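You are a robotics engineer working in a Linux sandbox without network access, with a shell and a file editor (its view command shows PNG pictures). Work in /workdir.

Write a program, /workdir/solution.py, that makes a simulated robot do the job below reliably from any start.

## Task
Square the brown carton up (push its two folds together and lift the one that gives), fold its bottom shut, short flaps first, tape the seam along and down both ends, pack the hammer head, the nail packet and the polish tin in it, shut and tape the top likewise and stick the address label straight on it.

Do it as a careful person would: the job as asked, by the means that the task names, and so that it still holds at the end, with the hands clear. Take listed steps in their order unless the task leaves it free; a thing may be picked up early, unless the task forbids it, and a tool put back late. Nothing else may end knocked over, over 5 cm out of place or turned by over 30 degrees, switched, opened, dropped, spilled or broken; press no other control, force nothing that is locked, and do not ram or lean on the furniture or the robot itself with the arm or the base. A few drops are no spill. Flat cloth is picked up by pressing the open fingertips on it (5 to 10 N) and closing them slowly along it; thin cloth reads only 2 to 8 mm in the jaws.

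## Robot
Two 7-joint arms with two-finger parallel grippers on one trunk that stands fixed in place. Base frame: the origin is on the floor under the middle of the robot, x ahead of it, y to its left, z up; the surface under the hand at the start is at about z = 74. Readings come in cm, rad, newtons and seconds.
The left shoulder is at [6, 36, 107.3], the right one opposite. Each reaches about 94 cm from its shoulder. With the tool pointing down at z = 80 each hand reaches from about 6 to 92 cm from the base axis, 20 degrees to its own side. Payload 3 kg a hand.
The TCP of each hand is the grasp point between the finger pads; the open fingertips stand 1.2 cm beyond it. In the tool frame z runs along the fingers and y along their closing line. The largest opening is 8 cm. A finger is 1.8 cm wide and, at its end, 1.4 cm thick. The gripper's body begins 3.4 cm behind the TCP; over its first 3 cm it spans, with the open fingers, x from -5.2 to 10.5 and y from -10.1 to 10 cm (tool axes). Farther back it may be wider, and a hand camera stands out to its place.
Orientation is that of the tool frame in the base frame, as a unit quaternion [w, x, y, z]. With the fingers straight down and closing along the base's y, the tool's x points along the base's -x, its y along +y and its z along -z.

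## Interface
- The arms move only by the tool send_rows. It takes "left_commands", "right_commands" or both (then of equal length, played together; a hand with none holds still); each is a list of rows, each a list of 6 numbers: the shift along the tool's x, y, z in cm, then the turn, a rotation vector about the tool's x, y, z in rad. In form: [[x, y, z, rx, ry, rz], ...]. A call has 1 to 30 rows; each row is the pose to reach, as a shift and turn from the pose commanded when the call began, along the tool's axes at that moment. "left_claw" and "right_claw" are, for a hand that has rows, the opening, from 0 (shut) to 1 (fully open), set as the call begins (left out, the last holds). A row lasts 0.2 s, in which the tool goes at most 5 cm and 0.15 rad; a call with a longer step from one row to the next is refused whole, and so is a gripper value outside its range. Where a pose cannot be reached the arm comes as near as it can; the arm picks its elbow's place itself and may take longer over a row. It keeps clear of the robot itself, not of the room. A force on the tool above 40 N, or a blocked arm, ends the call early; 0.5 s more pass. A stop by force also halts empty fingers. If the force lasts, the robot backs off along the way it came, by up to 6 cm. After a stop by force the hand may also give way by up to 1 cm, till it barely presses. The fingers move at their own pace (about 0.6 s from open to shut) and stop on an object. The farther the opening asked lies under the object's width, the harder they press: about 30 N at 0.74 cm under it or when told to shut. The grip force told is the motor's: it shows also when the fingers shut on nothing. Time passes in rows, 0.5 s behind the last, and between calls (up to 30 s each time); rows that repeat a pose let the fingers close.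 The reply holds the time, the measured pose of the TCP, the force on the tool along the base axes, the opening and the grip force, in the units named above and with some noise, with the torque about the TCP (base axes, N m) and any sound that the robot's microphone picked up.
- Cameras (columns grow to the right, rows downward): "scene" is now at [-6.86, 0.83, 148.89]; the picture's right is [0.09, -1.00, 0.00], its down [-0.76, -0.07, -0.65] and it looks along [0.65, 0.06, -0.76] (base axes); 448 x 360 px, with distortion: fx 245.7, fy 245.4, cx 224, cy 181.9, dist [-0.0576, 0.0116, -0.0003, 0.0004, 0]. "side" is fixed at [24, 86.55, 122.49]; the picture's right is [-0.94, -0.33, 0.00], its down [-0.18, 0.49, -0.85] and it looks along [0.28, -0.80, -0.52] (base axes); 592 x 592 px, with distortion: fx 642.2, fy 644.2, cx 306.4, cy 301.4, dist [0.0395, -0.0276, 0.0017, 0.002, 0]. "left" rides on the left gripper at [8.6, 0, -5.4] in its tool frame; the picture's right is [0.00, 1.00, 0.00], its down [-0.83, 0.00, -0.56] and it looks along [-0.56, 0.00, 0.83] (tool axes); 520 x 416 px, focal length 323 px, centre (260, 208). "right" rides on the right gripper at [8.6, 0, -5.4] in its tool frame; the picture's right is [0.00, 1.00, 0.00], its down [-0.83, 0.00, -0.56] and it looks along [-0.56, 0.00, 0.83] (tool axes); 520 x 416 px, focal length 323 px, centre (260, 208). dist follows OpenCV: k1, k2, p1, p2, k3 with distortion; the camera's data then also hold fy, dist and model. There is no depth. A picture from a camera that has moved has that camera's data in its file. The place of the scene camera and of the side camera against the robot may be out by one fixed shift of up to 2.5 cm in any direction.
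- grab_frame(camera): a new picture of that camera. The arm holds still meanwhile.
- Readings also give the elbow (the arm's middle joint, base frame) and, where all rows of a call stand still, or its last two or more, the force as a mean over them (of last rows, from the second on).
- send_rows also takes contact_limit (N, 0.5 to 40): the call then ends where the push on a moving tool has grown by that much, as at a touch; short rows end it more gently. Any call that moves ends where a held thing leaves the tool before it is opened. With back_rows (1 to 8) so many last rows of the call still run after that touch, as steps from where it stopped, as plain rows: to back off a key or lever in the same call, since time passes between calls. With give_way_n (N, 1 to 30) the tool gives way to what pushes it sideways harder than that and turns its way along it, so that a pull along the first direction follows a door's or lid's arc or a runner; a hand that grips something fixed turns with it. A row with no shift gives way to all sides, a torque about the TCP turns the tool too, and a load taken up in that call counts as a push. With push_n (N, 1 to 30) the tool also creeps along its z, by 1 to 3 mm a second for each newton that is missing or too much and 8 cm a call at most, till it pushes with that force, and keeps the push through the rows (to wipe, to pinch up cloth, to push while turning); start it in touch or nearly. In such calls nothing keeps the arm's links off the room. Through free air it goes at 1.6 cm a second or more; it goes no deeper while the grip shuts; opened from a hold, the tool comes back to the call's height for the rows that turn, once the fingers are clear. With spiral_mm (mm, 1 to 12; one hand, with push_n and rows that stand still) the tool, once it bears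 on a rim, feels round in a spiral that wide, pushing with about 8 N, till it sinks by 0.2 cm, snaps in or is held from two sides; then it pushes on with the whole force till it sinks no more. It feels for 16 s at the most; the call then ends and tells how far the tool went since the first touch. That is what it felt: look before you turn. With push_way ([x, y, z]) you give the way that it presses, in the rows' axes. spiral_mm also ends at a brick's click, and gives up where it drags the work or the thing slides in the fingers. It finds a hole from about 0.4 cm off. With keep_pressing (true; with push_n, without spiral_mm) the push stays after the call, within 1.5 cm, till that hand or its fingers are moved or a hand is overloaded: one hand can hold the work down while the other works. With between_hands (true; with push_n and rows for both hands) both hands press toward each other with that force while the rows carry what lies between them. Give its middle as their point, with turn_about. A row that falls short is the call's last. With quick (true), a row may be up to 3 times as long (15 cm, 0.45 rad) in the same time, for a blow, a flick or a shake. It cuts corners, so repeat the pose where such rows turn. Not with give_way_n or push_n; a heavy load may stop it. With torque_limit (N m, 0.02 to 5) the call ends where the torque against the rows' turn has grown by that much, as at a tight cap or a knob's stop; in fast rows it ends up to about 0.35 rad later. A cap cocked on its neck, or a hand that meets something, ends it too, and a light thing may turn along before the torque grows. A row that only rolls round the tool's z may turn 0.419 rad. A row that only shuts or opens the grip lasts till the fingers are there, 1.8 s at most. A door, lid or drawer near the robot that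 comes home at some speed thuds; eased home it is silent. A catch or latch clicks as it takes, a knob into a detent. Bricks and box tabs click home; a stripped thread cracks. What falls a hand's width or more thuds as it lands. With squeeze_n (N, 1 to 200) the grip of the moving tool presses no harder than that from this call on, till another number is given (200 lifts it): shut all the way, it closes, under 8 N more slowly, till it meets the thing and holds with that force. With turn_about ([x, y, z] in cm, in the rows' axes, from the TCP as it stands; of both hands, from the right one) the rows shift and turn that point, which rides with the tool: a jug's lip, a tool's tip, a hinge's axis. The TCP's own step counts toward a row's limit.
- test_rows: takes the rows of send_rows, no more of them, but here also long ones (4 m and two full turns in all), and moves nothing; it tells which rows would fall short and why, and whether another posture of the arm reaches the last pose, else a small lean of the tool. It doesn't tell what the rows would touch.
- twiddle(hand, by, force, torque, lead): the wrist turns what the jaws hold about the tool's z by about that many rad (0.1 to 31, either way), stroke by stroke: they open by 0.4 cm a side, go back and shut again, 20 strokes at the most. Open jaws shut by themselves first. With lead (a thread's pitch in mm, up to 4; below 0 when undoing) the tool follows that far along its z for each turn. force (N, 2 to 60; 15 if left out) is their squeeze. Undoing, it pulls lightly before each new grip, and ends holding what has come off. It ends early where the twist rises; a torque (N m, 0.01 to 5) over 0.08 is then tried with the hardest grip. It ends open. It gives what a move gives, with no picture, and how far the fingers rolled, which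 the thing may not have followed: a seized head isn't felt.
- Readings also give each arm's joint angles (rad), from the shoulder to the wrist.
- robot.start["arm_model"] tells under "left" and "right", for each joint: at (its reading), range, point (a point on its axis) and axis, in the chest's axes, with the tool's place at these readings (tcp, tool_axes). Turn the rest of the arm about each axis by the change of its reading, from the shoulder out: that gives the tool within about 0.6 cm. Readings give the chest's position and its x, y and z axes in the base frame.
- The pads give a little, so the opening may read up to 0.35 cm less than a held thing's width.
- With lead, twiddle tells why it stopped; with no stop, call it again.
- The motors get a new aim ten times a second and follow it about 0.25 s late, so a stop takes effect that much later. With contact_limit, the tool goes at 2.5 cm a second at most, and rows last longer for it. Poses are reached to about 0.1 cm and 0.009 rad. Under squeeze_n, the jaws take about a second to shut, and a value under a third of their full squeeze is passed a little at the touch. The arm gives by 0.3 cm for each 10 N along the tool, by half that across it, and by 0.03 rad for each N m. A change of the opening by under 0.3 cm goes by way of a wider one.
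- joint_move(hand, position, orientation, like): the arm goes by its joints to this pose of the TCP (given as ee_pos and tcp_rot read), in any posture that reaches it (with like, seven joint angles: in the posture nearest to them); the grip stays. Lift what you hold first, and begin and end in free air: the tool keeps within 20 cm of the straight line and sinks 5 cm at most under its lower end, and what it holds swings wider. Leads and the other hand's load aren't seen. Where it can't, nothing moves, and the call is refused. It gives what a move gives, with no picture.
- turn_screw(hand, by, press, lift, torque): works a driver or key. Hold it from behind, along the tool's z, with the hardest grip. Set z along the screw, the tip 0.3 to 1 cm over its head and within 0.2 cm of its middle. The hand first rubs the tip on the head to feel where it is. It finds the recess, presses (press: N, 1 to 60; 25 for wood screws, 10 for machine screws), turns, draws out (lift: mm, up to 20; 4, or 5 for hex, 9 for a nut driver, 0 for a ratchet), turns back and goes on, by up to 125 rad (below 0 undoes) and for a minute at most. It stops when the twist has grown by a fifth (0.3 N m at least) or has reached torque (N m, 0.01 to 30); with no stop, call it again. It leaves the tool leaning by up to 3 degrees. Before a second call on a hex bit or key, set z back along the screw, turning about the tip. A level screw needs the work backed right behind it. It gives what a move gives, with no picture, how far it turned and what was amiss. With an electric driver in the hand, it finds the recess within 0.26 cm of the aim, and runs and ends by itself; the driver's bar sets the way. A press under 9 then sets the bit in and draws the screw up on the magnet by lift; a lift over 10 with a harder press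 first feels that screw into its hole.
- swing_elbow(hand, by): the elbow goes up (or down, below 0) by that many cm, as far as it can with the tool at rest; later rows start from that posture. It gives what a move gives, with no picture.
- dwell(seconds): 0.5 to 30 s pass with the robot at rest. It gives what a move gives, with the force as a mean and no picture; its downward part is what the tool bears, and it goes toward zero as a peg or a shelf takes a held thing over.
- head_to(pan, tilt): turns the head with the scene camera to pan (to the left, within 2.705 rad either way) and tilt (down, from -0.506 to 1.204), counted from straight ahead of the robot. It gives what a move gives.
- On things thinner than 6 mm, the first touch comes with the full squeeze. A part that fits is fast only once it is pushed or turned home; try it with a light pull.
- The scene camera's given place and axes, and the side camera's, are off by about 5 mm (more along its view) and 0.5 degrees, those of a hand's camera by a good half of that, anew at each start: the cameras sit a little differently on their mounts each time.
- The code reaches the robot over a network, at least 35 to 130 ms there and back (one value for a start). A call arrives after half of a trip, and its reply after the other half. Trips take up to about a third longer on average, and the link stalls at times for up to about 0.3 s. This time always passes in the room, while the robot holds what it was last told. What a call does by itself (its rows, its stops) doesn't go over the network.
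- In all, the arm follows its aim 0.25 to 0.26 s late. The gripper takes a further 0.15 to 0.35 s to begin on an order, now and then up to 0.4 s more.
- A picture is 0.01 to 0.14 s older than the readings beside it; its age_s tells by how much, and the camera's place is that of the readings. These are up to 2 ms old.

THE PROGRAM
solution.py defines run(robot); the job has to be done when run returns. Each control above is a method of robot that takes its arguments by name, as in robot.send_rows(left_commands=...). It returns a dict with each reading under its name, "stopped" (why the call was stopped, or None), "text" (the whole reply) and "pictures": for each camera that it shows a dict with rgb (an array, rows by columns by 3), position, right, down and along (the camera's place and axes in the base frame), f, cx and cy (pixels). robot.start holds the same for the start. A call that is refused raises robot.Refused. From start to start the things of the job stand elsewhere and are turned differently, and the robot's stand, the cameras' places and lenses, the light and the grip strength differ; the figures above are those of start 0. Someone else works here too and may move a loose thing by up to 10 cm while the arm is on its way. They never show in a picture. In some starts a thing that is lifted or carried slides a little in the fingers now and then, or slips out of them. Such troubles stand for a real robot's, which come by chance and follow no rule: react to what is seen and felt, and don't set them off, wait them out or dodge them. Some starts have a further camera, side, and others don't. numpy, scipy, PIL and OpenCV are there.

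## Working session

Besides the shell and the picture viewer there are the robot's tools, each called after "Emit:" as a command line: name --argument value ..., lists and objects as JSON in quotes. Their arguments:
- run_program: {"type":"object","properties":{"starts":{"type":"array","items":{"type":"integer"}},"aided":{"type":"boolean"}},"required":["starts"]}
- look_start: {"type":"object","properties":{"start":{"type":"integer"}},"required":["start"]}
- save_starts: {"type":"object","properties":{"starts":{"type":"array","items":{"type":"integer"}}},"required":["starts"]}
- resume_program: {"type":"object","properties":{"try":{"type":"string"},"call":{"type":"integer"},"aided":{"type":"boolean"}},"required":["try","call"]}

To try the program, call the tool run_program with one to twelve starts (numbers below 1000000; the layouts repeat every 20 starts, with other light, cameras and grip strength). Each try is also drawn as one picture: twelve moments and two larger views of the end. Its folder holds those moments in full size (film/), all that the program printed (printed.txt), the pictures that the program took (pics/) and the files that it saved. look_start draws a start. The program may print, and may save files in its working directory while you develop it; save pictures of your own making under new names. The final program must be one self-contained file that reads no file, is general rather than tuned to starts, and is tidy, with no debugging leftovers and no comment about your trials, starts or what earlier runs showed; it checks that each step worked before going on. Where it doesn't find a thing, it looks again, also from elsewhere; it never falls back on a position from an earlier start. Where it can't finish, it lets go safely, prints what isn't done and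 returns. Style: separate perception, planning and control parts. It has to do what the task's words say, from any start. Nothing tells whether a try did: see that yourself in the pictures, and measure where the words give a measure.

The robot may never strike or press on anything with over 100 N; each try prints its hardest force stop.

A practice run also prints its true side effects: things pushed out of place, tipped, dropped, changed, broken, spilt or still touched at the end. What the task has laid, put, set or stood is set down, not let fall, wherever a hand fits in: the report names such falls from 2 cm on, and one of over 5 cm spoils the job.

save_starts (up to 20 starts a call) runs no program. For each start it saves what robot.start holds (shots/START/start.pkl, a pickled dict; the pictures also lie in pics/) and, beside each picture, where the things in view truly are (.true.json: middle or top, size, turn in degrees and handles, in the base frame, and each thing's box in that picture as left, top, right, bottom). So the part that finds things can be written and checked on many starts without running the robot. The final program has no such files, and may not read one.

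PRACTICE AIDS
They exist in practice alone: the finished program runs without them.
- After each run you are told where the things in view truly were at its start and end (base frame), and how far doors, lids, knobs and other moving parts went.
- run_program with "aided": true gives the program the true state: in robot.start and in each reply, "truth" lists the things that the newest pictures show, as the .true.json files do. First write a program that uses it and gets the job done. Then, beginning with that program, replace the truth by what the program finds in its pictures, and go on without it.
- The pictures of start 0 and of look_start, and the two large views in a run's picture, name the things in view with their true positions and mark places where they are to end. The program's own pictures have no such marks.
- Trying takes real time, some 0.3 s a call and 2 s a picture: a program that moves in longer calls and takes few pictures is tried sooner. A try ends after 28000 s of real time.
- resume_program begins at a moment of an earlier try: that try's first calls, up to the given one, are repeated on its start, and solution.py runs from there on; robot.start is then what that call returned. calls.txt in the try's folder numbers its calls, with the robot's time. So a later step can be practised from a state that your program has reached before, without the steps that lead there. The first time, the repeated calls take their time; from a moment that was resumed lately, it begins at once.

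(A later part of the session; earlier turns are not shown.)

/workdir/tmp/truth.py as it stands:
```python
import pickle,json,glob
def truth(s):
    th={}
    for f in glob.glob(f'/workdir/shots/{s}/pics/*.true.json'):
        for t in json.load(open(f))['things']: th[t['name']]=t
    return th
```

```bash
cd /workdir; sed -n 420,802p src/f_job.py
```

```text
    def fold_long_flaps(self, *which):
        """Raise the long flaps on the sides of some hands if they are spread, fold them and hold them down."""
        def raising(angle, reach, back=0.0):
            return {hand: drawn_back(raising_poses(angle, reach)[hand], back) for hand in which}

        def folding(*key):
            return {hand: long_flap_poses(self.carton.stance, *key)[hand] for hand in which}

        bends = dict(zip(SIDE, self.carton.bends))
        self.expected = replace(self.carton, bends=(*{**bends, **dict.fromkeys(which, AJAR[0])}.values(), AJAR[2]))
        start = min(bends[hand] for hand in which)
        if start < -50:
            # The fingers come in along their own slant, so that their tips pass well outside the flap's edge.
            self.hands.travel(self.height, self.carton.frame, 4, **raising(SPREAD[0], 8, back=4))
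            self.sweep(raising, (SPREAD[0], 8),
                       *[(angle, np.interp(angle, (-75, -40), (6.4, 5.5))) for angle in np.linspace(SPREAD[0], 8, 9)])
            self.hands.wait(5)
            self.sweep(raising, (-15, 5.5), (-35, 5.5), (-45, 8.5))
        start = np.clip(start, -20, 0) - 22
        self.hands.travel(self.height, self.carton.frame, 1.0, **folding(start, 9))
        self.sweep(folding, (start, 5.5))
        jammed = self.sweep(folding, (-10, 5.5), (15, 5), (30, 5), (45, 5), (60, 5), (75, 4.6), limits={'contact_limit': 16})
        check(not jammed, 'the long flaps catch on the short ones')
        self.sweep(folding, (85, 4.2), (93, 4))
        self.hands.wait(10)
        check(all(self.hands.load(hand) > 2.5 for hand in which if bends[hand] < 20), 'a long flap is not under the fingers')
        self.carton, self.expected = self.expected, None

    def shut_long_flaps(self):
        """Fold both long flaps, and end with the left hand pressing on both, astride the seam."""
        hands, frame, stance = self.hands, self.carton.frame, self.carton.stance

        def straddle(*key):
            return {'left': straddling_pose(stance, *key)}

        if self.carton.bends[0] < -50:
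            # The contents keep the short flaps from being creased enough to stay level, so one hand holds them down.
            hands.travel(self.height, frame, FULL_OPENING, left=holding_pose(3))
            hands.go('left', holding_pose(-0.7), frame=frame, step=0.8)
            self.fold_long_flaps('right')
            hands.push(12, keep=True, right=[])
            hands.shift('left', (0, 1, 3), (0, 9, 10), frame=frame)
            self.fold_long_flaps('left')
        else:
            self.fold_long_flaps('left', 'right')
            hands.push(12, keep=True, right=[])
        hands.go('left', *[long_flap_poses(stance, *key)['left'] for key in ((60, 5), (30, 5), (0, 6), (-10, 8))],
                 frame=frame, step=1.0)
        hands.travel(frame.origin[2] + stance.top + 10, frame, STRADDLE_OPENING, **straddle(-10, 8))
        self.sweep(straddle, (-5, 6), (20, 5.2), (40, 5), (60, 4.5), (75, 4.2), (88, 3.8))
        self.pin()
        check(abs(frame.to_local(hands.pose('left')[0])[2] - straddle(90, 3.8)['left'][0][2]) < 0.7,
              'the long flaps do not lie flat')
        hands.shift('right', (1, -1, 3), (3, -8, 8), frame=frame)
        self.carton = replace(self.carton, bends=SHUT)

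    def pin(self):
        self.hands.push(17, keep=True, left=[])
        self.pinning = True

    # ---- taping

    def roller(self):
        """The (x, z, tilt) at which the right hand means the gun's roller to be, in the carton's frame."""
        return self.seat.roller(self.carton.frame.local_pose(self.hands.aim['right']))

    def roll(self, *keys, force=None, **options):
        """Take the roller through (x, z, tilt) keys, pressing down if a force is given."""
        poses, frame = [self.seat.pose(*key) for key in keys], self.carton.frame
        if force:
            return self.hands.push(force, frame=frame, **{'step': 0.5, 'hold': 3, **options}, right=poses)
        return self.hands.go('right', *poses, frame=frame, **{'step': 0.4, 'swing': 0.05, 'hold': 4, **options})

    def twist_gun(self, twist, key):
        """Take the roller to a key, with the hand turned on past the gun. A hanging gun slides a little as it is twisted."""
        self.seat = Seat(self.seat.slid + SLIDE * abs(twist - self.seat.twist) * cos(key[2]) ** 2, twist)
        self.roll(key)

    def drag_on_roller(self):
        return self.carton.frame.axes[:, 0] @ self.hands.force('right')

    def roll_along_wall(self, end, tilt, *heights):
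        """Feel for the far (1) or the near (-1) wall and press the roller along it through some heights; returns the wall's x.

        The wall pries the handle open in a weak grip. The hand then turns on, which wedges the handle between the pads.
        """
        def moment():
            return 100 * self.carton.frame.axes[:, 1] @ self.hands.torque('right')

        unloaded = moment()
        beyond = self.seat.pose(self.roller()[0] - 3.2 * end, heights[0], tilt)
        check(self.hands.touch('right', beyond, 2.5, self.carton.frame, 0.25), 'the roller does not meet the wall')
        touching, depth, twist = self.roller()[0], TAPE_PRESSURE * roller_give(tilt), 0.0
        for z in heights:
            for _ in range(12):
                self.twist_gun(end * twist, (touching - end * depth, z, tilt))
                by_moment = (moment() - unloaded) / self.seat.lever(tilt)[2]
                pressure = end * np.average([self.drag_on_roller(), by_moment], weights=(1, 2))
                missing = TAPE_PRESSURE - pressure
                if -1.5 < missing < 0.6 or missing > 0 and twist == MOST_TWIST:
                    break
                if missing > 0 and depth == MOST_GIVE:
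                    twist = min(twist + 5 * missing, MOST_TWIST)
                else:
                    depth = min(depth + missing * roller_give(tilt), MOST_GIVE)
            check(3.5 < pressure < 9, 'the roller does not bear on the wall')
        return touching - end * ROLLER_RADIUS

    def tape_far_end(self):
        """Roll up the far wall and over its edge; returns the edge's x."""
        top, low = self.carton.stance.top, leg_end(self.carton.stance)
        self.roll(*taping_keys(self.carton.stance)[:4], step=4, swing=0.12)
        edge = self.roll_along_wall(1, FAR_TILT, *np.linspace(low, top - 0.6, 4))
        if self.seat.twist:
            self.twist_gun(0, self.roller())
        self.roll((self.roller()[0], top + 0.5, TOP_TILT), (edge + 0.1, top + 1.3, TOP_TILT), (edge, top + 1.8, TOP_TILT))
        for x in (edge - 0.5, edge - 1.0, edge - 1.6):
            self.roll((self.roller()[0], top + 2, TOP_TILT), (x, top + 2, TOP_TILT), (x, top + 1.5, TOP_TILT), hold=1)
            self.roll((x, top + 1.5, TOP_TILT), force=7, hold=6)
            if self.drag_on_roller() < 1.8:
                return edge
        raise Trouble('the roller does not get over the far edge')

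    def roll_on_top(self, x, tilt):
        """Roll along the seam; returns how much higher than it should the hand is there."""
        self.roll((x, self.roller()[1], tilt), force=7)
        surplus = self.roller()[1] + 0.2 - ROLLER_RADIUS - self.carton.stance.top
        check(abs(self.drag_on_roller()) < 3.5 and abs(surplus) < 2, 'the roller does not run on the seam')
        return surplus

    def tape_seam(self, edge):
        """Roll to the near edge. On the way the lid tells how far the gun has slid, and the left hand moves aside."""
        self.roll_on_top(7.5, TOP_TILT)
        self.seat = Seat(self.seat.slid + self.roll_on_top(5, TOP_TILT))
        if self.carton.frame.to_local(self.hands.aim['left'][0])[1] < 3:
            self.hands.go('left', *steadying_way(self.carton.stance), frame=self.carton.frame, step=2)
            self.pin()
        self.roll_on_top(-3, -20)
        self.roll_on_top(edge + 1.2, EDGE_TILT)

    def tape_near_end(self, edge):
        """Roll off the near edge and down the wall, and tip the gun up until its blade cuts the tape."""
        top, low = self.carton.stance.top, leg_end(self.carton.stance)
        level, clear = self.roller()[1], edge - ROLLER_RADIUS - 0.8
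        self.roll((edge - 0.6, level, EDGE_TILT), (clear, level, EDGE_TILT - 8), (clear, top - 1.4, NEAR_TILT))
        wall = self.roll_along_wall(-1, NEAR_TILT, top - 1.4, top - 0.7, low + 2, low + 0.3) + 0.4
        self.roll((self.roller()[0], low + 1, -55))
        for tilt in (-45, -41, -39, -37, -35, -34, -33, -32):
            self.roll(cutting_key(wall, low + 1, tilt), step=0.5, hold=2)
            if self.hands.heard('snap'):
                break
            wall += 0.1 * (3.5 + self.drag_on_roller())
        check(self.hands.heard('snap'), 'the tape was not cut')
        self.roll(*taping_keys(self.carton.stance)[-3:], step=3, swing=0.12, hold=1)
        self.seat = Seat()

    def take_gun(self):
        """Pick up the gun wherever it lies, and hold it up near its own place."""
        self.pick_up(GUN, 17)
        (x, y, _), axes = self.held[2]
        height = TABLE_HEIGHT + self.carton.stance.top + 13
        self.hands.travel(height, hold=3, right=(vec(min(x, 62), y, height), axes))

    def run_gun(self):
        self.look_at_carton()
        self.take_gun()
        self.hands.raise_elbow('right')
        if self.hands.load('left') < 12:
            self.pin()
        near_edge = self.tape_far_end() - 2 * END
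        self.tape_seam(near_edge)
        self.tape_near_end(near_edge)

    def return_gun(self):
        def is_back():
            return home.gap(self.places[GUN]) < 3 and abs(wrap(self.places[GUN].yaw - home.yaw)) < 15

        home = self.rests[GUN]
        if not self.held and not is_back():
            self.take_gun()
        if self.held:
            self.put_back()
            self.hands.go('right', overlooking(GUN, home.pose(GUN_GRIP), 17), opening=FULL_OPENING, hold=4)
            check(self.find(GUN, [self.view('right')], 14) and is_back(), 'the tape gun is not back in its place')
        del self.rests[GUN]

    def look_for_gun(self):
        """Find the gun anywhere on the table, and the things that it may have knocked; returns the posture in which it lies."""
        views = [self.cameras.develop(view) for view in self.photograph(SURVEY + SECOND_SURVEY)]
        tin = self.places[TIN].place(TIN.bulk) if TIN in self.places else ()
        found = find_dropped_gun((GUN, *FALLEN), views, TABLE_HEIGHT, self.parts(GUN), tin, self.table)
        check(found, 'the tape gun is not to be seen')
        others = {thing: place for thing, place in self.places.items() if thing.name != GUN.name}
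        self.places = others | dict([found])
        self.rests.pop(FLIPPED, None)
        for thing in others:
            self.find(thing, views, 14)
        return found[0]

    def turn_gun_over(self):
        """Lift the flipped gun by the end of its handle until it hangs, and lay it down the other way up."""
        hands, way = self.hands, laying_way()
        frame = plan_laying(self.rests[GUN], self.obstacles(GUN), self.table, self.arms)
        check(frame, 'there is no free place for the tape gun')
        self.make_way('right', (frame.origin,))
        self.pick_up(FLIPPED, 17)
        hands.shift('right', 28 * EZ, step=1.5)
        hands.travel(self.height + 22, frame, hold=3, right=shifted(way[0], 4 * EZ))
        hands.go('right', *way[:-1], frame=frame, step=1.2, swing=0.06)
        self.set_down('right', frame.pose(way[-1]))

    def push_gun(self, posture, plan):
        hand, pose, shift = self.approach(posture, plan, 15)
        self.hands.go(hand, shifted(pose, 6 * EZ), opening=DRAG_OPENING, hold=3)
        check(not self.hands.touch(hand, pose, 6, step=0.6), 'the fingers met something beside the tape gun')
        self.hands.go(hand, shifted(pose, shift), step=0.8, hold=4)

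    def right_gun(self):
        """Bring a dropped gun back onto its plate, in a place and at a turn at which a hand can take it."""
        def planner(plan):
            return lambda: plan(posture, self.places[posture], self.obstacles(GUN), self.table, self.arms)

        for _ in range(9):
            posture = self.look_for_gun()
            flat = posture in FLAT_POSTURES
            if flat and self.grasp(posture):
                if posture is GUN:
                    return
                self.turn_gun_over()
            elif planner(plan_freeing)():
                self.drag(posture, planner(plan_freeing))
            else:
                self.push_gun(posture, planner(plan_turning if flat else plan_toppling))
        raise Trouble('the tape gun does not come to lie on its plate')

    def shut_and_tape(self):
        if not self.cut:
            self.shut_long_flaps()
            self.run_gun()
            self.cut = True
        self.return_gun()
        if self.pinning:
            self.hands.shift('left', (0, 2, 4), frame=self.carton.frame)
        self.pinning = self.cut = False
        views = self.look_at_carton()
        ends = {SIDE[hand]: self.view(hand) for hand in self.point_cameras(self.carton.frame, end_viewpoints(self.carton.stance))}
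        legs = [taped_share([view], self.carton, end) for end, view in ends.items()]
        seam = taped_share([*views, *ends.values()], self.carton, 0)
        check(min(seam, *legs) > 0.8, 'the tape does not run along the seam and down both ends')

    # ---- packing

    def bring(self, item):
        """Carry an item into the carton and set it down there."""
        hands, frame = self.hands, self.carton.frame
        hand = self.pick_up(item, 13)
        self.make_way(hand, (frame.origin,))
        x, y, yaw = PACKING[item]
        aside = frame.to_local(hands.aim[hand][0])[1]
        height = CARRY_HEIGHT if abs(aside) > 15 else CARRY_HEIGHT + 7
        hands.travel(TABLE_HEIGHT + height, frame, **{hand: (vec(x, np.sign(aside) * 16, height), upright(yaw))})
        hands.go(hand, *[(vec(x, y, z), upright(yaw)) for z in (height, UPRIGHT.top - 1)], frame=frame, step=3, hold=3)
        check(hands.width(hand) > 2, f'the {item.name} slipped out')
        self.set_down(hand, frame.pose((vec(x, y, UPRIGHT.top - 3), upright(yaw))))

    def pack(self, item):
        if not (item in self.rests and self.sees_inside(item)):
            self.bring(item)
            check(self.sees_inside(item), f'the {item.name} is not in the carton')
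        self.look_at_carton()
        del self.places[item], self.rests[item]

    # ---- labelling

    def take_label(self):
        hands = self.hands
        self.approach(FEEDER, lambda: ('left', self.places[FEEDER].pose((vec(-4, 0, FEEDER_TOP), upright()))), 11)
        feeder, (around, held) = self.places[FEEDER], label_scoop()
        hands.travel(TABLE_HEIGHT + 20, feeder, 2.2, left=shifted(around, (-3.5, 0, 0)))
        hands.go('left', around, frame=feeder, step=0.8, hold=2)
        hands.go('left', held, frame=feeder, step=0.25, hold=3)
        hands.grip('left', 0.6)
        self.label_on = 'hand'
        hands.grip('left', 0)
        hands.shift('left', (0.3, 0, 2), (1.5, 0, 5), (2, 0, 10), frame=feeder, step=0.5, hold=2)

    def lay_label(self):
        """Stick the label's far end down. The fingers ease off before they open, or their hold on the glue would turn it."""
        hands, frame = self.hands, self.carton.frame
        hands.travel(TABLE_HEIGHT + 22, frame, left=label_laying_pose(5.9, 8))
        hands.go('left', *[label_laying_pose(*key) for key in ((6.3, 5.8), (7.2, 4.5), (7.8, 3.5))],
                 frame=frame, step=0.4, hold=2)
        if coloured_area([self.view('left')], LABEL.colour, frame.moved(LABEL_PLACE + 3 * EX), 2, 3) < 5:
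            self.label_on = 'feeder'
            raise Trouble('the label is not in the fingers')
        hands.travel(self.height, frame, DRAG_OPENING, right=shifted(label_pinning_pose(5), (0, -2, 0)))
        hands.go('right', label_pinning_pose(0.8), frame=frame, step=1.5)
        hands.push(9, keep=True, hold=10, right=[])
        hands.grip('left', 0.45, 8)
        self.label_on = 'carton'
        hands.grip('left', 1.6, 4)
        hands.shift('left', (-1, 0.5, 0), (-2.5, 1.5, 0), (-4, 4, 1), frame=frame, step=0.4)
        hands.shift('right', 4 * EZ, step=1.5)

    def smooth_label(self):
        hands, frame = self.hands, self.carton.frame
        hands.travel(self.height, lookout_frame(self.site), FULL_OPENING, left=lookout_poses()['left'])
        for x in (3.3, 1.1, -1.1, -3.3):
            hands.travel(frame.origin[2] + UPRIGHT.top + 5, frame, 1.6, right=tip_at(LABEL_PLACE + vec(x, 0, 0.6), upright()))
            hands.push(6, right=[])

    def label(self):
        if self.label_on == 'feeder':
            self.take_label()
        if self.label_on == 'hand':
            self.lay_label()
        self.smooth_label()
        views = self.look_at_carton()
        frame = self.carton.frame
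        label = find_thing(LABEL, views, frame.origin[2] + UPRIGHT.top, (), within(frame, 11))
        check(label, 'the label is not on the carton')
        check(abs(wrap(label.yaw - frame.yaw, 180)) < 5, 'the label is not straight')

    # ---- trying again

    def persist(self, name, step):
        """Try a step some times, with a recovery before each new try."""
        for tried in range(TRIES_PER_STEP):
            try:
                if tried:
                    self.recover()
                return step()
            except Trouble as trouble:
                print(f'Trying to {name}: {trouble}.')
        raise Trouble(f'all tries to {name} failed')

    def free_hand(self):
        """Put back what a hand still carries."""
        if self.held and self.hands.width(self.held[0]) > 1:
            hand = self.held[0]
            self.make_way(hand, self.hands.aim[hand])
            if self.seat.twist:
                self.twist_gun(0, self.roller())
            x, _, z = self.hands.aim[hand][0] - self.site.origin * EX
            away = np.clip(x / 6, -2, 2)
            self.hands.shift(hand, (away, 0, 1), (away, 0, max(self.height + 13 - z, 9)), step=2)
            self.put_back()
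        self.held, self.seat = None, Seat()

    def let_go(self):
        """Put back what a hand still carries and draw both hands out of the work."""
        self.free_hand()
        self.pinning = False
        with contextlib.suppress(Short):
            self.hands.move(step=1.0, **{hand: [drawn_back(pose, 4)] for hand, pose in self.hands.aim.items()})

    def recover(self):
        """Let go, and see what state the carton is in. The label cannot be put back, so it is only lifted clear."""
        if self.label_on == 'hand':
            self.hands.move(step=0.5, **{hand: [shifted(pose, 8 * EZ)] for hand, pose in self.hands.aim.items()})
            return
        self.let_go()
        last = self.carton or self.expected
        if last:
            states = LYING_STATES if not last.stance else (AJAR,) if last.bends == SHUT and not self.cut else ()
            self.look_at_carton(*[replace(last, bends=bends) for bends in states])
            if not self.carton.stance and self.carton.bends[0] < 12:
                self.places[FLAT], self.carton = self.carton.frame, None
        if GUN in self.rests:
            self.right_gun()


def run(robot):
    job = Job(robot)
    steps = job.steps()
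    try:
        while steps:
            job.persist(*steps[0])
            del steps[0]
    except Trouble:
        print('Not done: ' + '; '.join(name for name, _ in steps) + '.')
        with contextlib.suppress(Trouble):
            job.let_go()
```

```bash
cd /workdir; sed -n 310,345p runs/098_start313/log.txt | cut -c1-420
```

```text
247 s10 picture left
248 s10 picture right
   carton (44.3,9.2,13.4) [-99. -94.   0.] true (44.5,9.2,15.4) bbf=90 btf=-94 bw=93 fbf=90 ftf=-95 lbf=90 ltf=0 lw=87 rbf=95 rtf=0 rw=87
== 11 pack the polish tin site (44.0,9.0,12.5)
249 s11 send   R[-15.2 -62.4 34.8] F[0.  0.2 -0.3] T0.05 w8.01 q[-0.7 -0.4 0.2 2.4 0.1 1.1 -0.6] e[ 3.6 -31.4 139.7]  
250 s11 send   L[-25. -25.  15.8] F[0.4 0.5 0.3] T0.04 w7.97  
251 s11 picture left
   found polish tin (26.1,-21.0,8.2) [([26.4, -21.0, 75.6], -164.0, 0)]
252 s11 send   L[-24.6 -25.2  7.2] F[-0.9 0.5 -0.2] T0.01 w7.97  
253 s11 send c  L[-24.7 -25.1  2.8] F[0.3 -0.6 1.5] T0.04 w7.97  
254 s11 send   L[-24.6 -25.1  2.8] F[-0.4 0.2 -0.2] T0.01 w0.00  
   TROUBLE the polish tin is not in the fingers ['<lambda>', 'pack', 'bring', 'bring', 'pick_up', 'check']
255 s11 send   L[-24.7 -25.1  6.7] F[0.5 -0.7 0.3] T0.02 w0.00 R[-15.3 -62.4 38.8] F[0. 0.9 0.2] T0.02 w8.01 q[-0.7 -0.4 0.2 2.4 0.1 1.2 -0.6] e[ 3.2 -30.4 139.3]  
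256 s11 send   L[0.6 15.6 32.8] F[-0.8 -0.7 -0.1] T0.02 w0.00  
257 s11 send   L[0.6 15.4 32.8] F[0.9 -0.  0.1] T0.03 w7.93 R[ 7.2 -18.1 32.7] F[0.6 -0.6 0.2] T0.05 w8.01 q[-0.1 0.1 0.6 2.  0.1 1.1 -1.6] e[16.6 -32.2 137.9]  
258 s11 join   L[0.6 15.4 32.7] F[-0.3 0.2 0.2] T0.03 w7.93 R[ 7.2 -18.2 32.8] F[0.2 0.4 0.6] T0.06 w8.01 q[-0.1 0.1 0.6 2.  0.1 1.1 -1.6] e[16.2 -32.1 138.2]  
259 s11 picture left
260 s11 picture right
   carton (44.3,9.2,13.5) [-99. -94.   0.] true (44.5,9.2,15.4) bbf=90 btf=-94 bw=93 fbf=90 ftf=-95 lbf=90 ltf=0 lw=87 rbf=92 rtf=0 rw=87
261 s11 send   R[-15.5 -62.2 35. ] F[-0.3 -0.2 -0.5] T0.03 w8.01 q[-0.7 -0.4 0.2 2.4 0.1 1.1 -0.6] e[ 3.4 -30.8 139.6]  
262 s11 send   L[-24.7 -25.1 15.6] F[-0.1 0.2 -0.2] T0.01 w7.93  
263 s11 picture left
   found polish tin (34.3,-22.2,1.1) [([34.3, -22.3, 75.6], -165.0, 0)]
264 s11 send   R[-15.6 -63.5 35. ] F[0.3 0.8 -0.5] T0.03 w8.01 q[-0.7 -0.4 0.2 2.4 0.1 1.1 -0.6] e[ 4.1 -31.7 139.5]  
265 s11 send   L[-17.1 -28.3 15.6] F[-0. -0.1 -0.1] T0.03 w7.93  
266 s11 picture left
   found polish tin (34.3,-22.1,2.4) [([34.3, -22.3, 75.6], -165.0, 0)]
267 s11 send   L[-17.2 -28.2  7.3] F[0.4 0.8 -1.1] T0.04 w7.93  
268 s11 send c  L[-17. -28.1  2.8] F[-0.1 0.5 -0.1] T0.04 w7.93  
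269 s11 send   L[-17. -28.1  2.9] F[0.2 -0.1 -0.3] T0.04 w5.27  
270 s11 send   L[-4.1 -16.  15.1] F[-0.5 0.6 0. ] T0.05 w5.27  
271 s11 send   L[-4.1 -0.5 8.5] F[-0.3 -0.9 -0.9] T0.04 w5.27  
272 s11 send c  L[-3.9 -0.5 6. ] F[0.3 0.4 0.1] T0.06 w5.27 stopped in row 8 (left hand): the force on the tool changed by as much as was asked; the commanded pose now lies on the row's line, as far along as the tool got ["stopped in row 8 (left hand): the force on the tool changed by as much as was asked; the commanded pose now lies on the row's line, as far along as th"]
273 s11 send   L[-3.9 -0.5 6.1] F[0.2 -0.  0.3] T0.03 w6.23  
274 s11 send   L[-4. -0.4 20. ] F[0.5 0.5 0.2] T0.02 w6.23  
275 s11 send   L[4. -0.1 25.6] F[-0.4 -0.3 -0.6] T0.05 w7.96  
```

```bash
cd /workdir; grep -n "s13" runs/098_start313/log.txt | sed -e 's/ F\[[^]]*\]//g; s/ T[0-9.]* / /g' | cut -c1-200 | sed -n 14,48p; grep -n "class Arm" -A95 src/d_planning.py
```

```text
381:306 s13 send   L[-0.2 12. 19.7] w7.96 R[7.4 -3.6 10.9] w0.99 q[-0.1 0.8 0.8 2.  0.6 0.4 -1.9] e[32.7 -33.7 125.8]  
382:307 s13 send   L[0. 17.8 10.5] w3.94 R[7.4 -3.6 10.9] w0.99 q[-0.1 0.8 0.8 2.  0.6 0.4 -1.9] e[32.6 -33.5 125.8]  
384:308 s13 send   L[-0.  8.2 14.4] w3.94 R[7.5 -3.7 10.9] w0.99 q[-0.1 0.8 0.8 2.  0.6 0.4 -1.9] e[32.6 -33.5 125.8]  
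385:309 s13 dwel   L[-0.  8.2 14.4] w3.94 R[7.5 -3.7 10.9] w0.99 q[-0.1 0.8 0.8 2.  0.6 0.4 -1.9] e[32.6 -33.5 125.8]  
386:310 s13 send   L[0.1 14.1 14.5] w3.94 R[7.5 -3.7 10.9] w0.99 q[-0.1 0.8 0.8 2.  0.6 0.4 -1.9] e[32.6 -33.5 125.8]  
387:311 s13 send   L[1.9 14.6 16.3] w0.94 R[7.5 -3.7 10.9] w0.99 q[-0.1 0.8 0.8 2.  0.6 0.4 -1.9] e[32.6 -33.5 125.8]  
388:312 s13 send   L[2. 12.2 13.7] w0.94 R[7.5 -3.7 10.9] w0.99 q[-0.1 0.8 0.8 2.  0.6 0.4 -1.9] e[32.6 -33.5 125.8]  
390:313 s13 send c  L[1.9 3.1 12.4] w0.94 R[7.5 -3.7 10.9] w0.99 q[-0.1 0.8 0.8 2.  0.6 0.4 -1.9] e[32.9 -33.7 125.8]  
391:314 s13 send   L[1.9 3.2 11.3] w0.94 R[7.5 -3.7 10.9] w0.99 q[-0.1 0.8 0.8 2.  0.6 0.4 -1.9] e[32.9 -33.7 125.8]  
392:315 s13 dwel   L[1.9 3.3 11.3] w0.94 R[7.5 -3.7 10.9] w0.99 q[-0.1 0.8 0.8 2.  0.6 0.4 -1.9] e[32.9 -33.7 125.8]  
393:316 s13 send   L[2.1 10.1 18.1] w0.94 R[7.5 -3.7 10.9] w0.99 q[-0.1 0.8 0.8 2.  0.6 0.4 -1.9] e[32.9 -33.7 125.8]  
394:317 s13 send   L[-7.  5.5 18.5] w6.40 R[7.5 -3.7 10.9] w0.99 q[-0.1 0.8 0.8 2.  0.6 0.4 -1.9] e[32.9 -33.7 125.8]  
396:318 s13 send   L[-7.1 -0.1 11.2] w6.38 R[7.5 -3.7 10.9] w0.99 q[-0.1 0.8 0.9 2.  0.6 0.4 -1.9] e[33. -33.6 125.8]  
398:319 s13 send p  L[-7.1 -0.1 10.7] w6.38 R[7.5 -3.7 10.9] w0.99 q[-0.1 0.8 0.9 2.  0.6 0.4 -1.9] e[33. -33.6 125.8]  
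400:320 s13 send   L[-7.1 -0.1 10.7] w6.38 R[10.4 -11.9 18.6] w0.99 q[-0.3 0.6 0.9 2.  0.6 0.6 -1.8] e[29.7 -37.4 130.2]  
401:321 s13 send   L[-7.1 -0.1 10.7] w6.38 R[ 6.7 -18.4 32.5] w7.99 q[-0.2 0.1 0.8 2.  0.1 1.1 -1.6] e[16.9 -32.9 137.9]  
402:322 s13 join   L[-7.1 -0.1 10.7] w6.38 R[ 6.7 -18.4 32.7] w7.99 q[-0.2 0.1 0.8 2.  0.1 1.1 -1.6] e[16.8 -33.1 137.9]  
403:323 s13 picture right
405:324 s13 send   L[-7.2 -0.2 10.7] w6.41 R[-10.5 -36.8 19.1] w7.99 q[-0.4 -0.3 0.7 2.8 0.3 0.7 -0.2] e[ 4.9 -29.7 139.3]  
406:325 s13 picture right
408:326 s13 send   L[-7.2 -0.2 10.7] w6.41 R[-10.2 -36.8  6.5] w4.62 q[0.1 0.3 -0.2 2.6 -1.6 -0.1 1.4] e[22.1 -35.9 135.8]  
409:327 s13 send c  L[-7.2 -0.2 10.7] w6.41 R[-10.2 -36.9  2.2] w4.62 q[-0.3 0.4 0.2 2.5 -2.1 0.  1.8] e[26.4 -40. 132.5]  
410:328 s13 send   L[-7.2 -0.2 10.7] w6.41 R[-10.2 -36.9  2.2] w2.23 q[-0.3 0.4 0.2 2.5 -2.1 0.  1.8] e[26.4 -40. 132.5]  
411:329 s13 send   L[-7.2 -0.2 10.7] w6.41 R[-10.3 -36.8 22.5] w2.23 q[-1.9 0.9 2.  2.8 -1.1 0.9 0.8] e[ 5.2 -59.5 130.4]  
412:330 s13 swin   L[-7.1 -0.1 10.7] w6.39 R[-10.3 -36.9 22.6] w2.23 q[-2.6 0.5 2.7 2.9 -0.4 0.5 0.3] e[ 1.5 -42.9 139.2]  ['right hand out of reach, approached as far as the arm can: row 1']
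413:331 s13 send   L[-7.1 -0.1 10.7] w6.40 R[16.  0.9 23.3] w2.23 q[-2.1 -0.8 2.4 1.7 1.9 1.5 0.9] e[24. -15.2 125.3]  
414:332 s13 send   L[-7.1 -0.1 10.7] w6.40 R[16.  0.8 23.3] w2.23 q[-2.1 -0.8 2.4 1.7 1.9 1.5 0.9] e[24. -15.2 125.3]  
415:333 s13 send c  L[-7.1 -0.1 10.7] w6.40 R[14.5 0.7 23.2] w2.23 q[-2.1 -0.7 2.4 1.7 1.9 1.5 0.9] e[22.9 -15.5 126.7] stopped in row 9 (right hand): the force on the tool changed by as much as was a
416:334 s13 send   L[-7.1 -0.1 10.7] w6.39 R[14.2 0.7 23.3] w2.22 q[-2.1 -0.7 2.4 1.7 1.9 1.5 0.9] e[22.8 -15.5 126.1]  
417:335 s13 send   L[-7.1 -0.1 10.7] w6.39 R[14.1 0.7 24.5] w2.22 q[-2. -0.7 2.4 1.7 1.9 1.5 0.9] e[22.6 -16. 127. ]  ['heard: rip']
418:336 s13 send   L[-7.1 -0.1 10.7] w6.39 R[14.  0.7 25.8] w2.19 q[-2. -0.7 2.4 1.7 1.9 1.5 0.9] e[22. -15.8 127.7]  ['heard: rip']
419:337 s13 send   L[-7.1 -0.1 10.7] w6.39 R[14.1 0.8 27. ] w2.19 q[-2. -0.7 2.4 1.7 1.9 1.5 0.9] e[21.6 -16.4 127.9]  
420:338 s13 send   L[-7.1 -0.1 10.7] w6.39 R[11.9 0.8 29.6] w2.16 q[-2. -0.6 2.4 1.8 1.9 1.5 0.9] e[19.6 -17.5 130.6]  ['heard: rip']
421:339 s13 send   L[-7.1 -0.1 10.7] w6.39 R[11.4 0.8 29.3] w2.16 q[-2. -0.6 2.4 1.9 1.8 1.4 0.8] e[19.4 -18.1 131. ]  
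422:340 s13 send p  L[-7.1 -0.1 10.7] w6.39 R[11.3 0.8 28.8] w2.16 q[-2. -0.6 2.4 1.9 1.9 1.5 0.8] e[19.8 -18. 130.6]  
```

```bash
cd /workdir; grep -n "class Arm" -A62 src/*.py | cut -d- -f3- | cut -c1-170; grep -n "GUN_GRIP\b" src/[a-d]*.py; grep -n "def travel_way" -A22 src/d_planning.py; grep " s6 " runs/098_start313/log.txt | sed -e 's/ F\[[^]]*\]//g; s/ T[0-9.]* / /g; s/L\[[^]]*\] w[0-9.]*//' | cut -c1-130 | sed -n 12,26p
```

```text
src/b_models.py:40:class Arm:
    """Foretells the joints of an arm, which follow the tool with the least turning, for many cases at once."""

    EASY = vec(0.0, -0.3, 0.0, 2.3, 0.0, 1.05, -0.7)
    LEVER = 30.0            # cm that a radian of the tool's turn counts for
    STRETCHED = 0.8         # rad of the elbow, below which the arm is too straight to be guided well
    WRIST_RADIUS = 6.0

    def __init__(self, model, chest):
        self.rest, self.range = vec(*model['at']), np.array(model['range'])
        self.range[3, 0] = self.STRETCHED
        self.points, self.axes = np.array(model['point']) + chest, unit(model['axis'])
        self.tool = vec(*model['tcp']) + chest, np.array(model['tool_axes']).T

    def rehearse(self, frames, way):
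        """For a way given in each of some frames: the least room (rad) that the joints keep, and the wrist's places."""
        origins, turns = np.array([frame.origin for frame in frames]), np.array([frame.axes for frame in frames])
        heading = bearing((origins + turns @ way[0][0] - self.points[0]).T)
        yaw = tilt_and_yaw(way[0][1])[1] + np.array([frame.yaw for frame in frames])
        joints = np.tile(self.EASY, (len(frames), 1))
        joints[:, [0, 6]] = np.radians([heading, heading - yaw]).T * self.axes[0, 2]
        joints[:, 6] = self.EASY[6] + wrap(joints[:, 6] - self.EASY[6], 2 * np.pi)
        room, wrists = np.full(len(frames), np.inf), []
        for position, axes in filled_in(way, 4.0, 0.15):
            joints, wrist, arrived = self._follow(joints, origins + turns @ position, turns @ axes, 8 if wrists else 30)
            free = np.minimum(joints - self.range[:, 0], self.range[:, 1] - joints).min(axis=1)
            room = np.minimum(room, np.where(arrived, free, -1.0))
            wrists.append(wrist)
        return room, np.array(wrists)

    def _follow(self, joints, positions, axes, steps):
        """The joints and the wrist after some steps toward poses, and whether the tool is there."""
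        joints, wrist, away = joints.copy(), np.zeros((len(joints), 3)), np.ones(len(joints), bool)
        while steps and away.any():
            position, turn, jacobian, wrist[away] = self._chain(joints[away])
            twist = Rotation.from_matrix(axes[away] @ turn.transpose(0, 2, 1)).as_rotvec()
            error = np.hstack([positions[away] - position, self.LEVER * twist])
            pull = np.linalg.solve(jacobian @ jacobian.transpose(0, 2, 1) + 2 * np.eye(6), error[:, :, None])
            change = (jacobian.transpose(0, 2, 1) @ pull)[:, :, 0]
            joints[away] += change * 0.2 / np.maximum(np.abs(change).max(axis=1, keepdims=True), 0.2)
            away[away] = np.linalg.norm(error, axis=1) > 0.25
            steps -= 1
        return joints, wrist, ~away

    def _chain(self, joints):
        """The TCP, the tool's axes, the Jacobian and the wrist."""
        turn, shift, points, axes = np.tile(np.eye(3), (len(joints), 1, 1)), 0, [], []
        for point, axis, angles in zip(self.points, self.axes, (joints - self.rest).T):
            points.append(turn @ point + shift)
            axes.append(turn @ axis)
            turn = turn @ Rotation.from_rotvec(angles[:, None] * axis).as_matrix()
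            shift = points[-1] - turn @ point
        position, axes = turn @ self.tool[0] + shift, np.stack(axes, axis=2)
        levers = np.cross(axes, position[:, :, None] - np.stack(points, axis=2), axis=1)
        return position, turn @ self.tool[1], np.concatenate([levers, self.LEVER * axes], axis=1), points[5]


@dataclass(frozen=True, eq=False)
class Thing:
    name: str
    colour: str
    parts: tuple            # the parts that show this colour
    period: int             # the turn after which it looks the same
src/b_models.py:143:GUN_GRIP = vec(-4.0, -1.7, 2.15), rot(EY, -13.5) @ upright()
src/d_planning.py:225:        return rot(EY, tilt) @ HANGING @ (ROLLER + self.slid * EX - GUN_GRIP[0])
src/d_planning.py:229:        return vec(x, y, z) - self.lever(tilt), rot(EY, tilt + self.twist) @ HANGING @ GUN_GRIP[1]
src/d_planning.py:383:    gun = (cloud(GUN.bulk) - GUN_GRIP[0]) @ GUN_GRIP[1]
src/d_planning.py:444:        turns, pose, arms = (0,), GUN_GRIP if thing is GUN else FLIPPED_GRIP, {'right': arms['right']}
src/d_planning.py:560:    return [(vec(14.7 - 4 * cos(pitch), GUN_GRIP[0][1], 0) + rot(EY, pitch) @ vec(-23.5, 0, 3.1) + 4.5 * sin(pitch) * EZ,
51:def travel_way(hand, start, goal, height):
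52-    """Poses (base frame) up to a height, across with the wrist turning within its range, and down to the goal."""
53-    ends = [vec(*pose[0][:2], max(pose[0][2], height)) for pose in (start, goal)]
54-    tilts = [tilt_and_yaw(pose[1])[0] for pose in (start, goal)]
55-    yaws = [easiest_yaw(hand, pose) + wrist_turn(hand, pose) for pose in (start, goal)]
56-
57-    def blend(pair, share):
58-        return pair[0] + (pair[1] - pair[0]) * share
59-
60-    return [(blend(ends, t), rot(blend(tilts, t), 1.0) @ upright(blend(yaws, t))) for t in (0, 1 / 3, 2 / 3, 1)] + [goal]
61-
62-
63-# ---- squaring up
64-
65-OPENING = np.array([
66-    # wall angle, tilt of the lower wall, its shift, left lean, right lean, how far the fold lies up the right fingers, squeeze
67-    (7, 0, 0, 8, -4, 0.5, 0.72),
68-    (14, 0, 0, 8, -2, 0.6, 0.6),
69-    (24, 0, 0, 8, 0, 0.7, 0.28),
70-    (30, 0, 0, 8, 0, 0.75, 0.22),
71-    (32, 0, -7, 8, 0, 0.75, 0.2),
72-    (50, 0, -10, 25, 0, 0.75, 0.15),
73-    (65, 0, -10, 45, 0, 0.9, 0.1),
133 s6 send    R[ 8.5 -18.4 32.7] w8.01 q[0.2 0.1 0.3 2.  0.1 1.1 -1.6] e[15.8 -31.1 138.3]  
134 s6 picture right
135 s6 send    R[-8.6 -46.4 19. ] w8.01 q[-0.1 -0.2 0.1 2.7 0.  0.6 -0.5] e[ 8.6 -35.6 139.6]  
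136 s6 picture right
137 s6 send    R[-8.2 -46.3  6.7] w4.59 q[-0.4 0.3 0.5 2.7 0.7 -0.1 -1.1] e[21.5 -38.8 135.6]  
138 s6 send c   R[-8.2 -46.4  2.1] w4.59 q[-0.5 0.5 0.5 2.7 0.7 -0.2 -1.2] e[25.9 -42.4 132.2]  
139 s6 send    R[-8.3 -46.4  2.1] w2.21 q[-0.5 0.5 0.5 2.7 0.7 -0.2 -1.2] e[25.9 -42.4 132.2]  
140 s6 send    R[-9.5 -37.1 29.2] w2.21 q[-0.3 -0.7 0.5 2.8 0.5 0.8 -0.3] e[-5.7 -27.4 136.6]  
141 s6 swin    R[-9.5 -37.  29.2] w2.21 q[0. -0.6 0.1 2.8 0.1 0.7 -0.1] e[-5.4 -35.2 138.1]  ['right hand out of reach, approached
142 s6 send    R[15.9 0.7 30. ] w2.21 q[0.4 0.5 0.2 1.7 1.5 1.1 1. ] e[26.9 -26.4 130.3]  
143 s6 send    R[15.9 0.7 30. ] w2.21 q[0.4 0.5 0.2 1.7 1.5 1.1 1. ] e[26.9 -26.4 130.3]  
144 s6 send c   R[14.7 0.7 30.1] w2.21 q[0.4 0.5 0.2 1.7 1.5 1.1 0.9] e[26.4 -26.5 131.2] stopped in row 8 (right hand): the force
145 s6 send    R[14.3 0.7 30.1] w2.20 q[0.4 0.5 0.2 1.8 1.5 1.1 0.9] e[25.8 -26.7 131.4]  
146 s6 send    R[14.2 0.7 31.3] w2.23 q[0.4 0.5 0.2 1.8 1.5 1.1 0.9] e[25.4 -26.9 131.7]  ['heard: rip']
147 s6 send    R[14.2 0.7 32.5] w2.23 q[0.4 0.5 0.2 1.8 1.5 1.1 1. ] e[25.2 -27.2 132.1]  ['heard: rip']
```

```bash
cd /workdir; ls runs | tail -22; for r in runs/098_start*; do echo $r; grep -B4 -A1 " swin " $r/log.txt | grep -E " s(6|13) " | sed -e 's/ F\[[^]]*\]//g; s/ T[0-9.]* / /g; s/L\[[^]]*\] w[0-9.]*//' | cut -c1-120 | awk 'NR%6==3||NR%6==4||NR%6==5||NR%6==0'; done
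```

```text
097_start300
097_start301
097_start302
097_start303
097_start304
097_start305
097_start307
097_start311
097_start312
097_start313
097_start315
097_start319
098_start312
098_start313
098_start315
098_start332
098_start333
098_start353
099_start313
100_start313
101_start313
102_start313
runs/098_start312
123 s6 send    R[-4.1 -46.4  2.2] w2.20 q[-0.5 0.5 0.6 2.6 1. -0.1 -1.6] e[26.4 -41.5 132.1]  
124 s6 send    R[-6. -32.5 29.1] w2.20 q[-0.2 -0.6 0.5 2.8 0.4 0.7 -0.1] e[-4.9 -30.4 137.5]  
125 s6 swin    R[-6. -32.5 29.1] w2.20 q[-0. -0.6 0.4 2.8 0.3 0.7 -0.1] e[-4.4 -32.6 137.9]  ['right hand out of reach, 
126 s6 send    R[15.9 0.8 30.1] w2.20 q[0.3 0.5 0.3 1.7 1.5 1. 0.9] e[27. -27.8 131.2]  
311 s13 send    R[-8. -32.1  2.1] w2.19 q[-0.1 0.4 0.2 2.5 -1.9 0.1 1.8] e[27.1 -36.9 132.4]  
312 s13 send    R[-8. -32.1 22.4] w2.19 q[-0. -0.4 0.4 2.8 0.3 0.4 -0. ] e[ 1.1 -32.6 139.4]  
313 s13 swin    R[-8. -32.1 22.4] w2.19 q[-0. -0.4 0.4 2.8 0.3 0.4 -0. ] e[ 1.1 -32.6 139.4]  ['right hand out of reach,
314 s13 send    R[15.9 0.8 23.1] w2.19 q[0.3 0.7 0.3 1.7 1.4 1. 0.9] e[30. -26.5 126.9]  
runs/098_start313
139 s6 send    R[-8.3 -46.4  2.1] w2.21 q[-0.5 0.5 0.5 2.7 0.7 -0.2 -1.2] e[25.9 -42.4 132.2]  
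140 s6 send    R[-9.5 -37.1 29.2] w2.21 q[-0.3 -0.7 0.5 2.8 0.5 0.8 -0.3] e[-5.7 -27.4 136.6]  
141 s6 swin    R[-9.5 -37.  29.2] w2.21 q[0. -0.6 0.1 2.8 0.1 0.7 -0.1] e[-5.4 -35.2 138.1]  ['right hand out of reach, 
142 s6 send    R[15.9 0.7 30. ] w2.21 q[0.4 0.5 0.2 1.7 1.5 1.1 1. ] e[26.9 -26.4 130.3]  
328 s13 send    R[-10.2 -36.9  2.2] w2.23 q[-0.3 0.4 0.2 2.5 -2.1 0.  1.8] e[26.4 -40. 132.5]  
329 s13 send    R[-10.3 -36.8 22.5] w2.23 q[-1.9 0.9 2.  2.8 -1.1 0.9 0.8] e[ 5.2 -59.5 130.4]  
330 s13 swin    R[-10.3 -36.9 22.6] w2.23 q[-2.6 0.5 2.7 2.9 -0.4 0.5 0.3] e[ 1.5 -42.9 139.2]  ['right hand out of reac
331 s13 send    R[16.  0.9 23.3] w2.23 q[-2.1 -0.8 2.4 1.7 1.9 1.5 0.9] e[24. -15.2 125.3]  
runs/098_start315
136 s6 send    R[-5.8 -41.  2.1] w2.17 q[0.2 0.4 -0.2 2.7 -0.5 -0.3 0.3] e[26.5 -34.5 132.5]  
137 s6 send    R[-7.9 -36.4 29.3] w2.17 q[-0.6 -0.8 0.8 2.8 0.7 0.9 -0.5] e[-5.8 -21.2 134. ]  
138 s6 swin    R[-7.8 -36.4 29.2] w2.17 q[-0.2 -0.6 0.4 2.8 0.3 0.7 -0.2] e[-5.2 -31.1 137.6]  ['right hand out of reach
139 s6 send    R[16.1 0.8 29.9] w2.17 q[0.2 0.6 0.4 1.7 1.4 1. 1. ] e[28.7 -29.2 129.8]  
304 s13 send    R[-10.9 -35.4  2.1] w2.20 q[0.1 0.4 0.1 2.8 0.2 -0.3 -0.2] e[26. -33. 132.9]  
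305 s13 send    R[-10.9 -35.5 22.4] w2.20 q[0.3 -0.4 -0.2 2.9 -0.2 0.4 0.1] e[ 1.2 -39.4 139.3]  
306 s13 swin    R[-10.9 -35.5 22.4] w2.20 q[0.3 -0.4 -0.2 2.9 -0.2 0.4 0.1] e[ 1.2 -39.4 139.3]  ['right hand out of rea
307 s13 send    R[16.1 0.7 23.2] w2.20 q[0.6 0.7 -0.2 1.6 1.7 1.3 0.9] e[28.5 -21.7 126.1]  
runs/098_start332
123 s6 send    R[-4.1 -45.6  2.2] w2.20 q[-0.5 0.5 0.5 2.7 0.7 -0.2 -1.1] e[26.4 -41.8 132.3]  
124 s6 send    R[-5.7 -32.3 29.2] w2.20 q[-0.2 -0.6 0.5 2.8 0.4 0.7 -0.1] e[-4.8 -30.1 137.6]  
125 s6 swin    R[-5.7 -32.3 29.3] w2.20 q[-0. -0.6 0.4 2.8 0.3 0.7 -0. ] e[-4. -32.7 138.3]  ['right hand out of reach, 
126 s6 send    R[16.  0.6 29.8] w2.20 q[0.3 0.5 0.3 1.7 1.5 1. 0.9] e[27.1 -28.1 130.9]  
291 s13 send    R[-8.3 -31.7  2.2] w2.21 q[0.  0.4 0.1 2.5 -2.  0.  1.9] e[27.1 -35.5 132.6]  
292 s13 send    R[-8.4 -31.5 22.5] w2.21 q[0. -0.4 0.3 2.8 0.2 0.4 0. ] e[ 1.4 -33.5 139.7]  
293 s13 swin    R[-8.4 -31.5 22.5] w2.21 q[0. -0.4 0.3 2.8 0.2 0.4 0. ] e[ 1.4 -33.5 139.7]  ['right hand out of reach, 
294 s13 send    R[16.1 0.8 23.2] w2.21 q[0.3 0.7 0.2 1.7 1.5 1.1 0.9] e[29.8 -25.8 126.9]  
runs/098_start333
141 s6 send    R[-8.3 -46.4  2. ] w2.21 q[-0.4 0.4 0.3 2.8 0.2 -0.2 -0.6] e[25.7 -41.3 132.7]  
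142 s6 send    R[-8.9 -37.  29.1] w2.21 q[-0.7 -0.9 0.9 2.8 0.8 0.9 -0.6] e[-6. -17.9 131.7]  
143 s6 swin    R[-8.9 -37.  29. ] w2.21 q[0. -0.6 0.2 2.8 0.1 0.7 -0.1] e[-4.8 -35. 138.2]  ['right hand out of reach, a
144 s6 send    R[16.2 0.9 30.3] w2.21 q[0.4 0.5 0.2 1.7 1.5 1.1 1. ] e[27.2 -26.4 130.3]  
317 s13 send    R[-10.1 -36.9  2.1] w2.21 q[-0.3 0.4 0.2 2.5 -2.1 0.  1.8] e[26.7 -40.1 132.5]  
318 s13 send    R[-10.1 -37.  22.4] w2.21 q[-1.9 0.9 2.  2.8 -1.1 0.9 0.8] e[ 5.6 -59.1 130.5]  
319 s13 swin    R[-10.1 -37.  22.4] w2.21 q[-2.6 0.4 2.7 2.9 -0.4 0.5 0.3] e[ 2. -42.9 138.7]  ['right hand out of reach
320 s13 send    R[15.9 0.7 23.1] w2.21 q[-2.1 -0.8 2.4 1.7 1.9 1.5 0.9] e[23.9 -15.3 124.9]  
runs/098_start353
142 s6 send    R[-6.1 -47.1  2.1] w2.18 q[-0.5 0.4 0.5 2.7 0.4 -0.2 -1. ] e[25.4 -42.8 132.6]  
143 s6 send    R[-7.2 -37.4 29.3] w2.18 q[-0.6 -0.8 0.8 2.8 0.8 0.9 -0.6] e[-5.8 -20.2 133. ]  
144 s6 swin    R[-7.2 -37.5 29.3] w2.18 q[-0.1 -0.6 0.3 2.8 0.3 0.7 -0.2] e[-5.1 -31.8 137.7]  ['right hand out of reach
145 s6 send    R[16.1 1. 29.9] w2.18 q[0.2 0.5 0.4 1.7 1.4 1. 0.9] e[27.7 -27.8 130.2]  
313 s13 send    R[-11. -36.6  2.2] w2.20 q[-0.3 0.4 0.2 2.5 -2.1 0.  1.8] e[26. -40. 132.7]  
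314 s13 send    R[-11.1 -36.7 22.4] w2.20 q[-1.9 0.9 2.  2.8 -1.1 0.9 0.8] e[ 5. -59.3 130. ]  
315 s13 swin    R[-11. -36.6 22.5] w2.20 q[-2.5 0.5 2.5 2.9 -0.5 0.5 0.4] e[ 1.8 -44.8 138.4]  ['right hand out of reach
316 s13 send    R[16.2 0.7 23.3] w2.20 q[-0.2 1.  1.  1.7 0.9 0.7 1. ] e[35.4 -35.3 121.6]  
```

```bash
cd /workdir; cat tmp/lib.py | head -30; head -40 tmp/arm.py; grep -n "FEEDER_TOP =\|^HEADROOM\|^BOTTOM_UP\|^UPRIGHT" src/*.py; for r in 099 100 101 102; do ls runs/${r}_start313 | tr '\n' ' '; head -3 runs/${r}_start313/calls.txt; wc -l runs/${r}_start313/calls.txt; done; sed -n 300,316p runs/097_start313/calls.txt
```

```text
import sys,time,pickle,glob,os; sys.path.insert(0,'/workdir/tmp')
from pk import *
from truth import truth
exec(''.join(open(f).read() for f in sorted(glob.glob('/workdir/src/[a-f]_*.py'))))
np.set_printoptions(precision=2,suppress=True,linewidth=200)
def prep(P,n=8):
    V=[View.of(p['cam'],p) for p in P]; C=Cameras(V[:n],74.0); return [C.develop(v) for v in V]
def draw(v,parts,im=None,col=(0,255,0)):
    im=v.rgb.copy() if im is None else im
    c,_=cv2.findContours(silhouette(v,parts),cv2.RETR_LIST,cv2.CHAIN_APPROX_NONE); cv2.drawContours(im,c,-1,col,1); return im
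def fs(f): return 'None' if f is None else '(%.1f,%.1f,%.1f)'%(*f.origin[:2],f.yaw)
_d=open('/workdir/src/dev.py').read(); exec(_d[_d.index('THINGS ='):_d.index('def fs')]); exec(_d[_d.index('def unpack_state'):_d.index('class DevHands')])
class _J: pass
def state_of(p):
    j=_J(); unpack_state(j,p['state']); return j
def views_of(run,*calls):
    P=[p for p in pics(run) if p.get('call') in calls]; j=state_of(P[0]); return j,[j.cameras.develop(View.of(p['cam'],p)) for p in P],P
import numpy as np, pickle
from scipy.spatial.transform import Rotation as Rot
from scipy.optimize import least_squares
S=pickle.load(open('/workdir/shots/0/start.pkl','rb')); M=S['arm_model']; CH=np.array([0,0,107.3])
def fk(h,q):
    m=M[h]; R=np.eye(3); t=np.zeros(3); pts=[]
    for i in range(7):
        p=np.array(m['point'][i]); a=np.array(m['axis'][i]); a=a/np.linalg.norm(a)
        pts.append(R@p+t+CH)
        Ri=Rot.from_rotvec(a*(q[i]-m['at'][i])).as_matrix()
        t=t+R@(p-Ri@p); R=R@Ri
    return R@np.array(m['tcp'])+t+CH, R@np.array(m['tool_axes']).T, np.array(pts)
RG=np.array(M['left']['range'])
def ik(h,p,R,q0=None,w=0.02):
    q0=np.array(M[h]['at'] if q0 is None else q0); mid=RG.mean(1); half=(RG[:,1]-RG[:,0])/2
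    def f(q):
        P,Q,pts=fk(h,q)
        return np.r_[(P-p),30*Rot.from_matrix(Q.T@R).as_rotvec(),w*(q-q0),0.3*((q-mid)/half)**5]
    r=least_squares(f,np.clip(q0,RG[:,0]+1e-3,RG[:,1]-1e-3),bounds=(RG[:,0],RG[:,1]),max_nfev=60)
    return r.x,np.linalg.norm(r.fun[:6]),np.minimum(r.x-RG[:,0],RG[:,1]-r.x)
def rep(h,p,R,q0=None,tag=''):
    q,e,m=ik(h,p,R,q0); pts=fk(h,q)[2]
    print('%-22s err %.1f margin %.2f(j%d) q %s elbow %s wrist %s'%(tag,e,m.min(),m.argmin()+1,np.round(q,1),np.round(pts[3]),np.round(pts[4])))
    return q
src/b_models.py:170:BOTTOM_UP, UPRIGHT = (Stance(middle, middle + 4.22, middle + 4.62, middle + 4.75) for middle in (TUBE_HALF, 4.75))
src/d_planning.py:8:HEADROOM, CARRY_HEIGHT = 9.0, 15.0
calls.txt film film.png printed.txt solution.py 1 2.4 s send_rows
2 2.4 s grab_frame
3 2.5 s grab_frame
130 runs/099_start313/calls.txt
calls.txt film film.png printed.txt solution.py 1 2.4 s send_rows
2 2.4 s grab_frame
3 2.5 s grab_frame
304 runs/100_start313/calls.txt
calls.txt film film.png printed.txt solution.py 1 2.4 s send_rows
2 2.4 s grab_frame
3 2.5 s grab_frame
313 runs/101_start313/calls.txt
calls.txt film film.png printed.txt solution.py 1 2.4 s send_rows
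2 2.4 s grab_frame
3 2.5 s grab_frame
331 runs/102_start313/calls.txt
300 854.6 s send_rows
301 858.1 s send_rows
302 859.7 s send_rows
303 861.1 s send_rows
304 863.7 s send_rows
305 864.5 s joint_move
306 864.5 s grab_frame
307 869.2 s send_rows
308 869.3 s grab_frame
309 871.7 s send_rows
310 874.3 s send_rows
311 876.2 s send_rows
312 880.4 s send_rows
313 881.8 s swing_elbow
314 883.4 s send_rows
315 890.0 s send_rows
316 891.4 s send_rows
```

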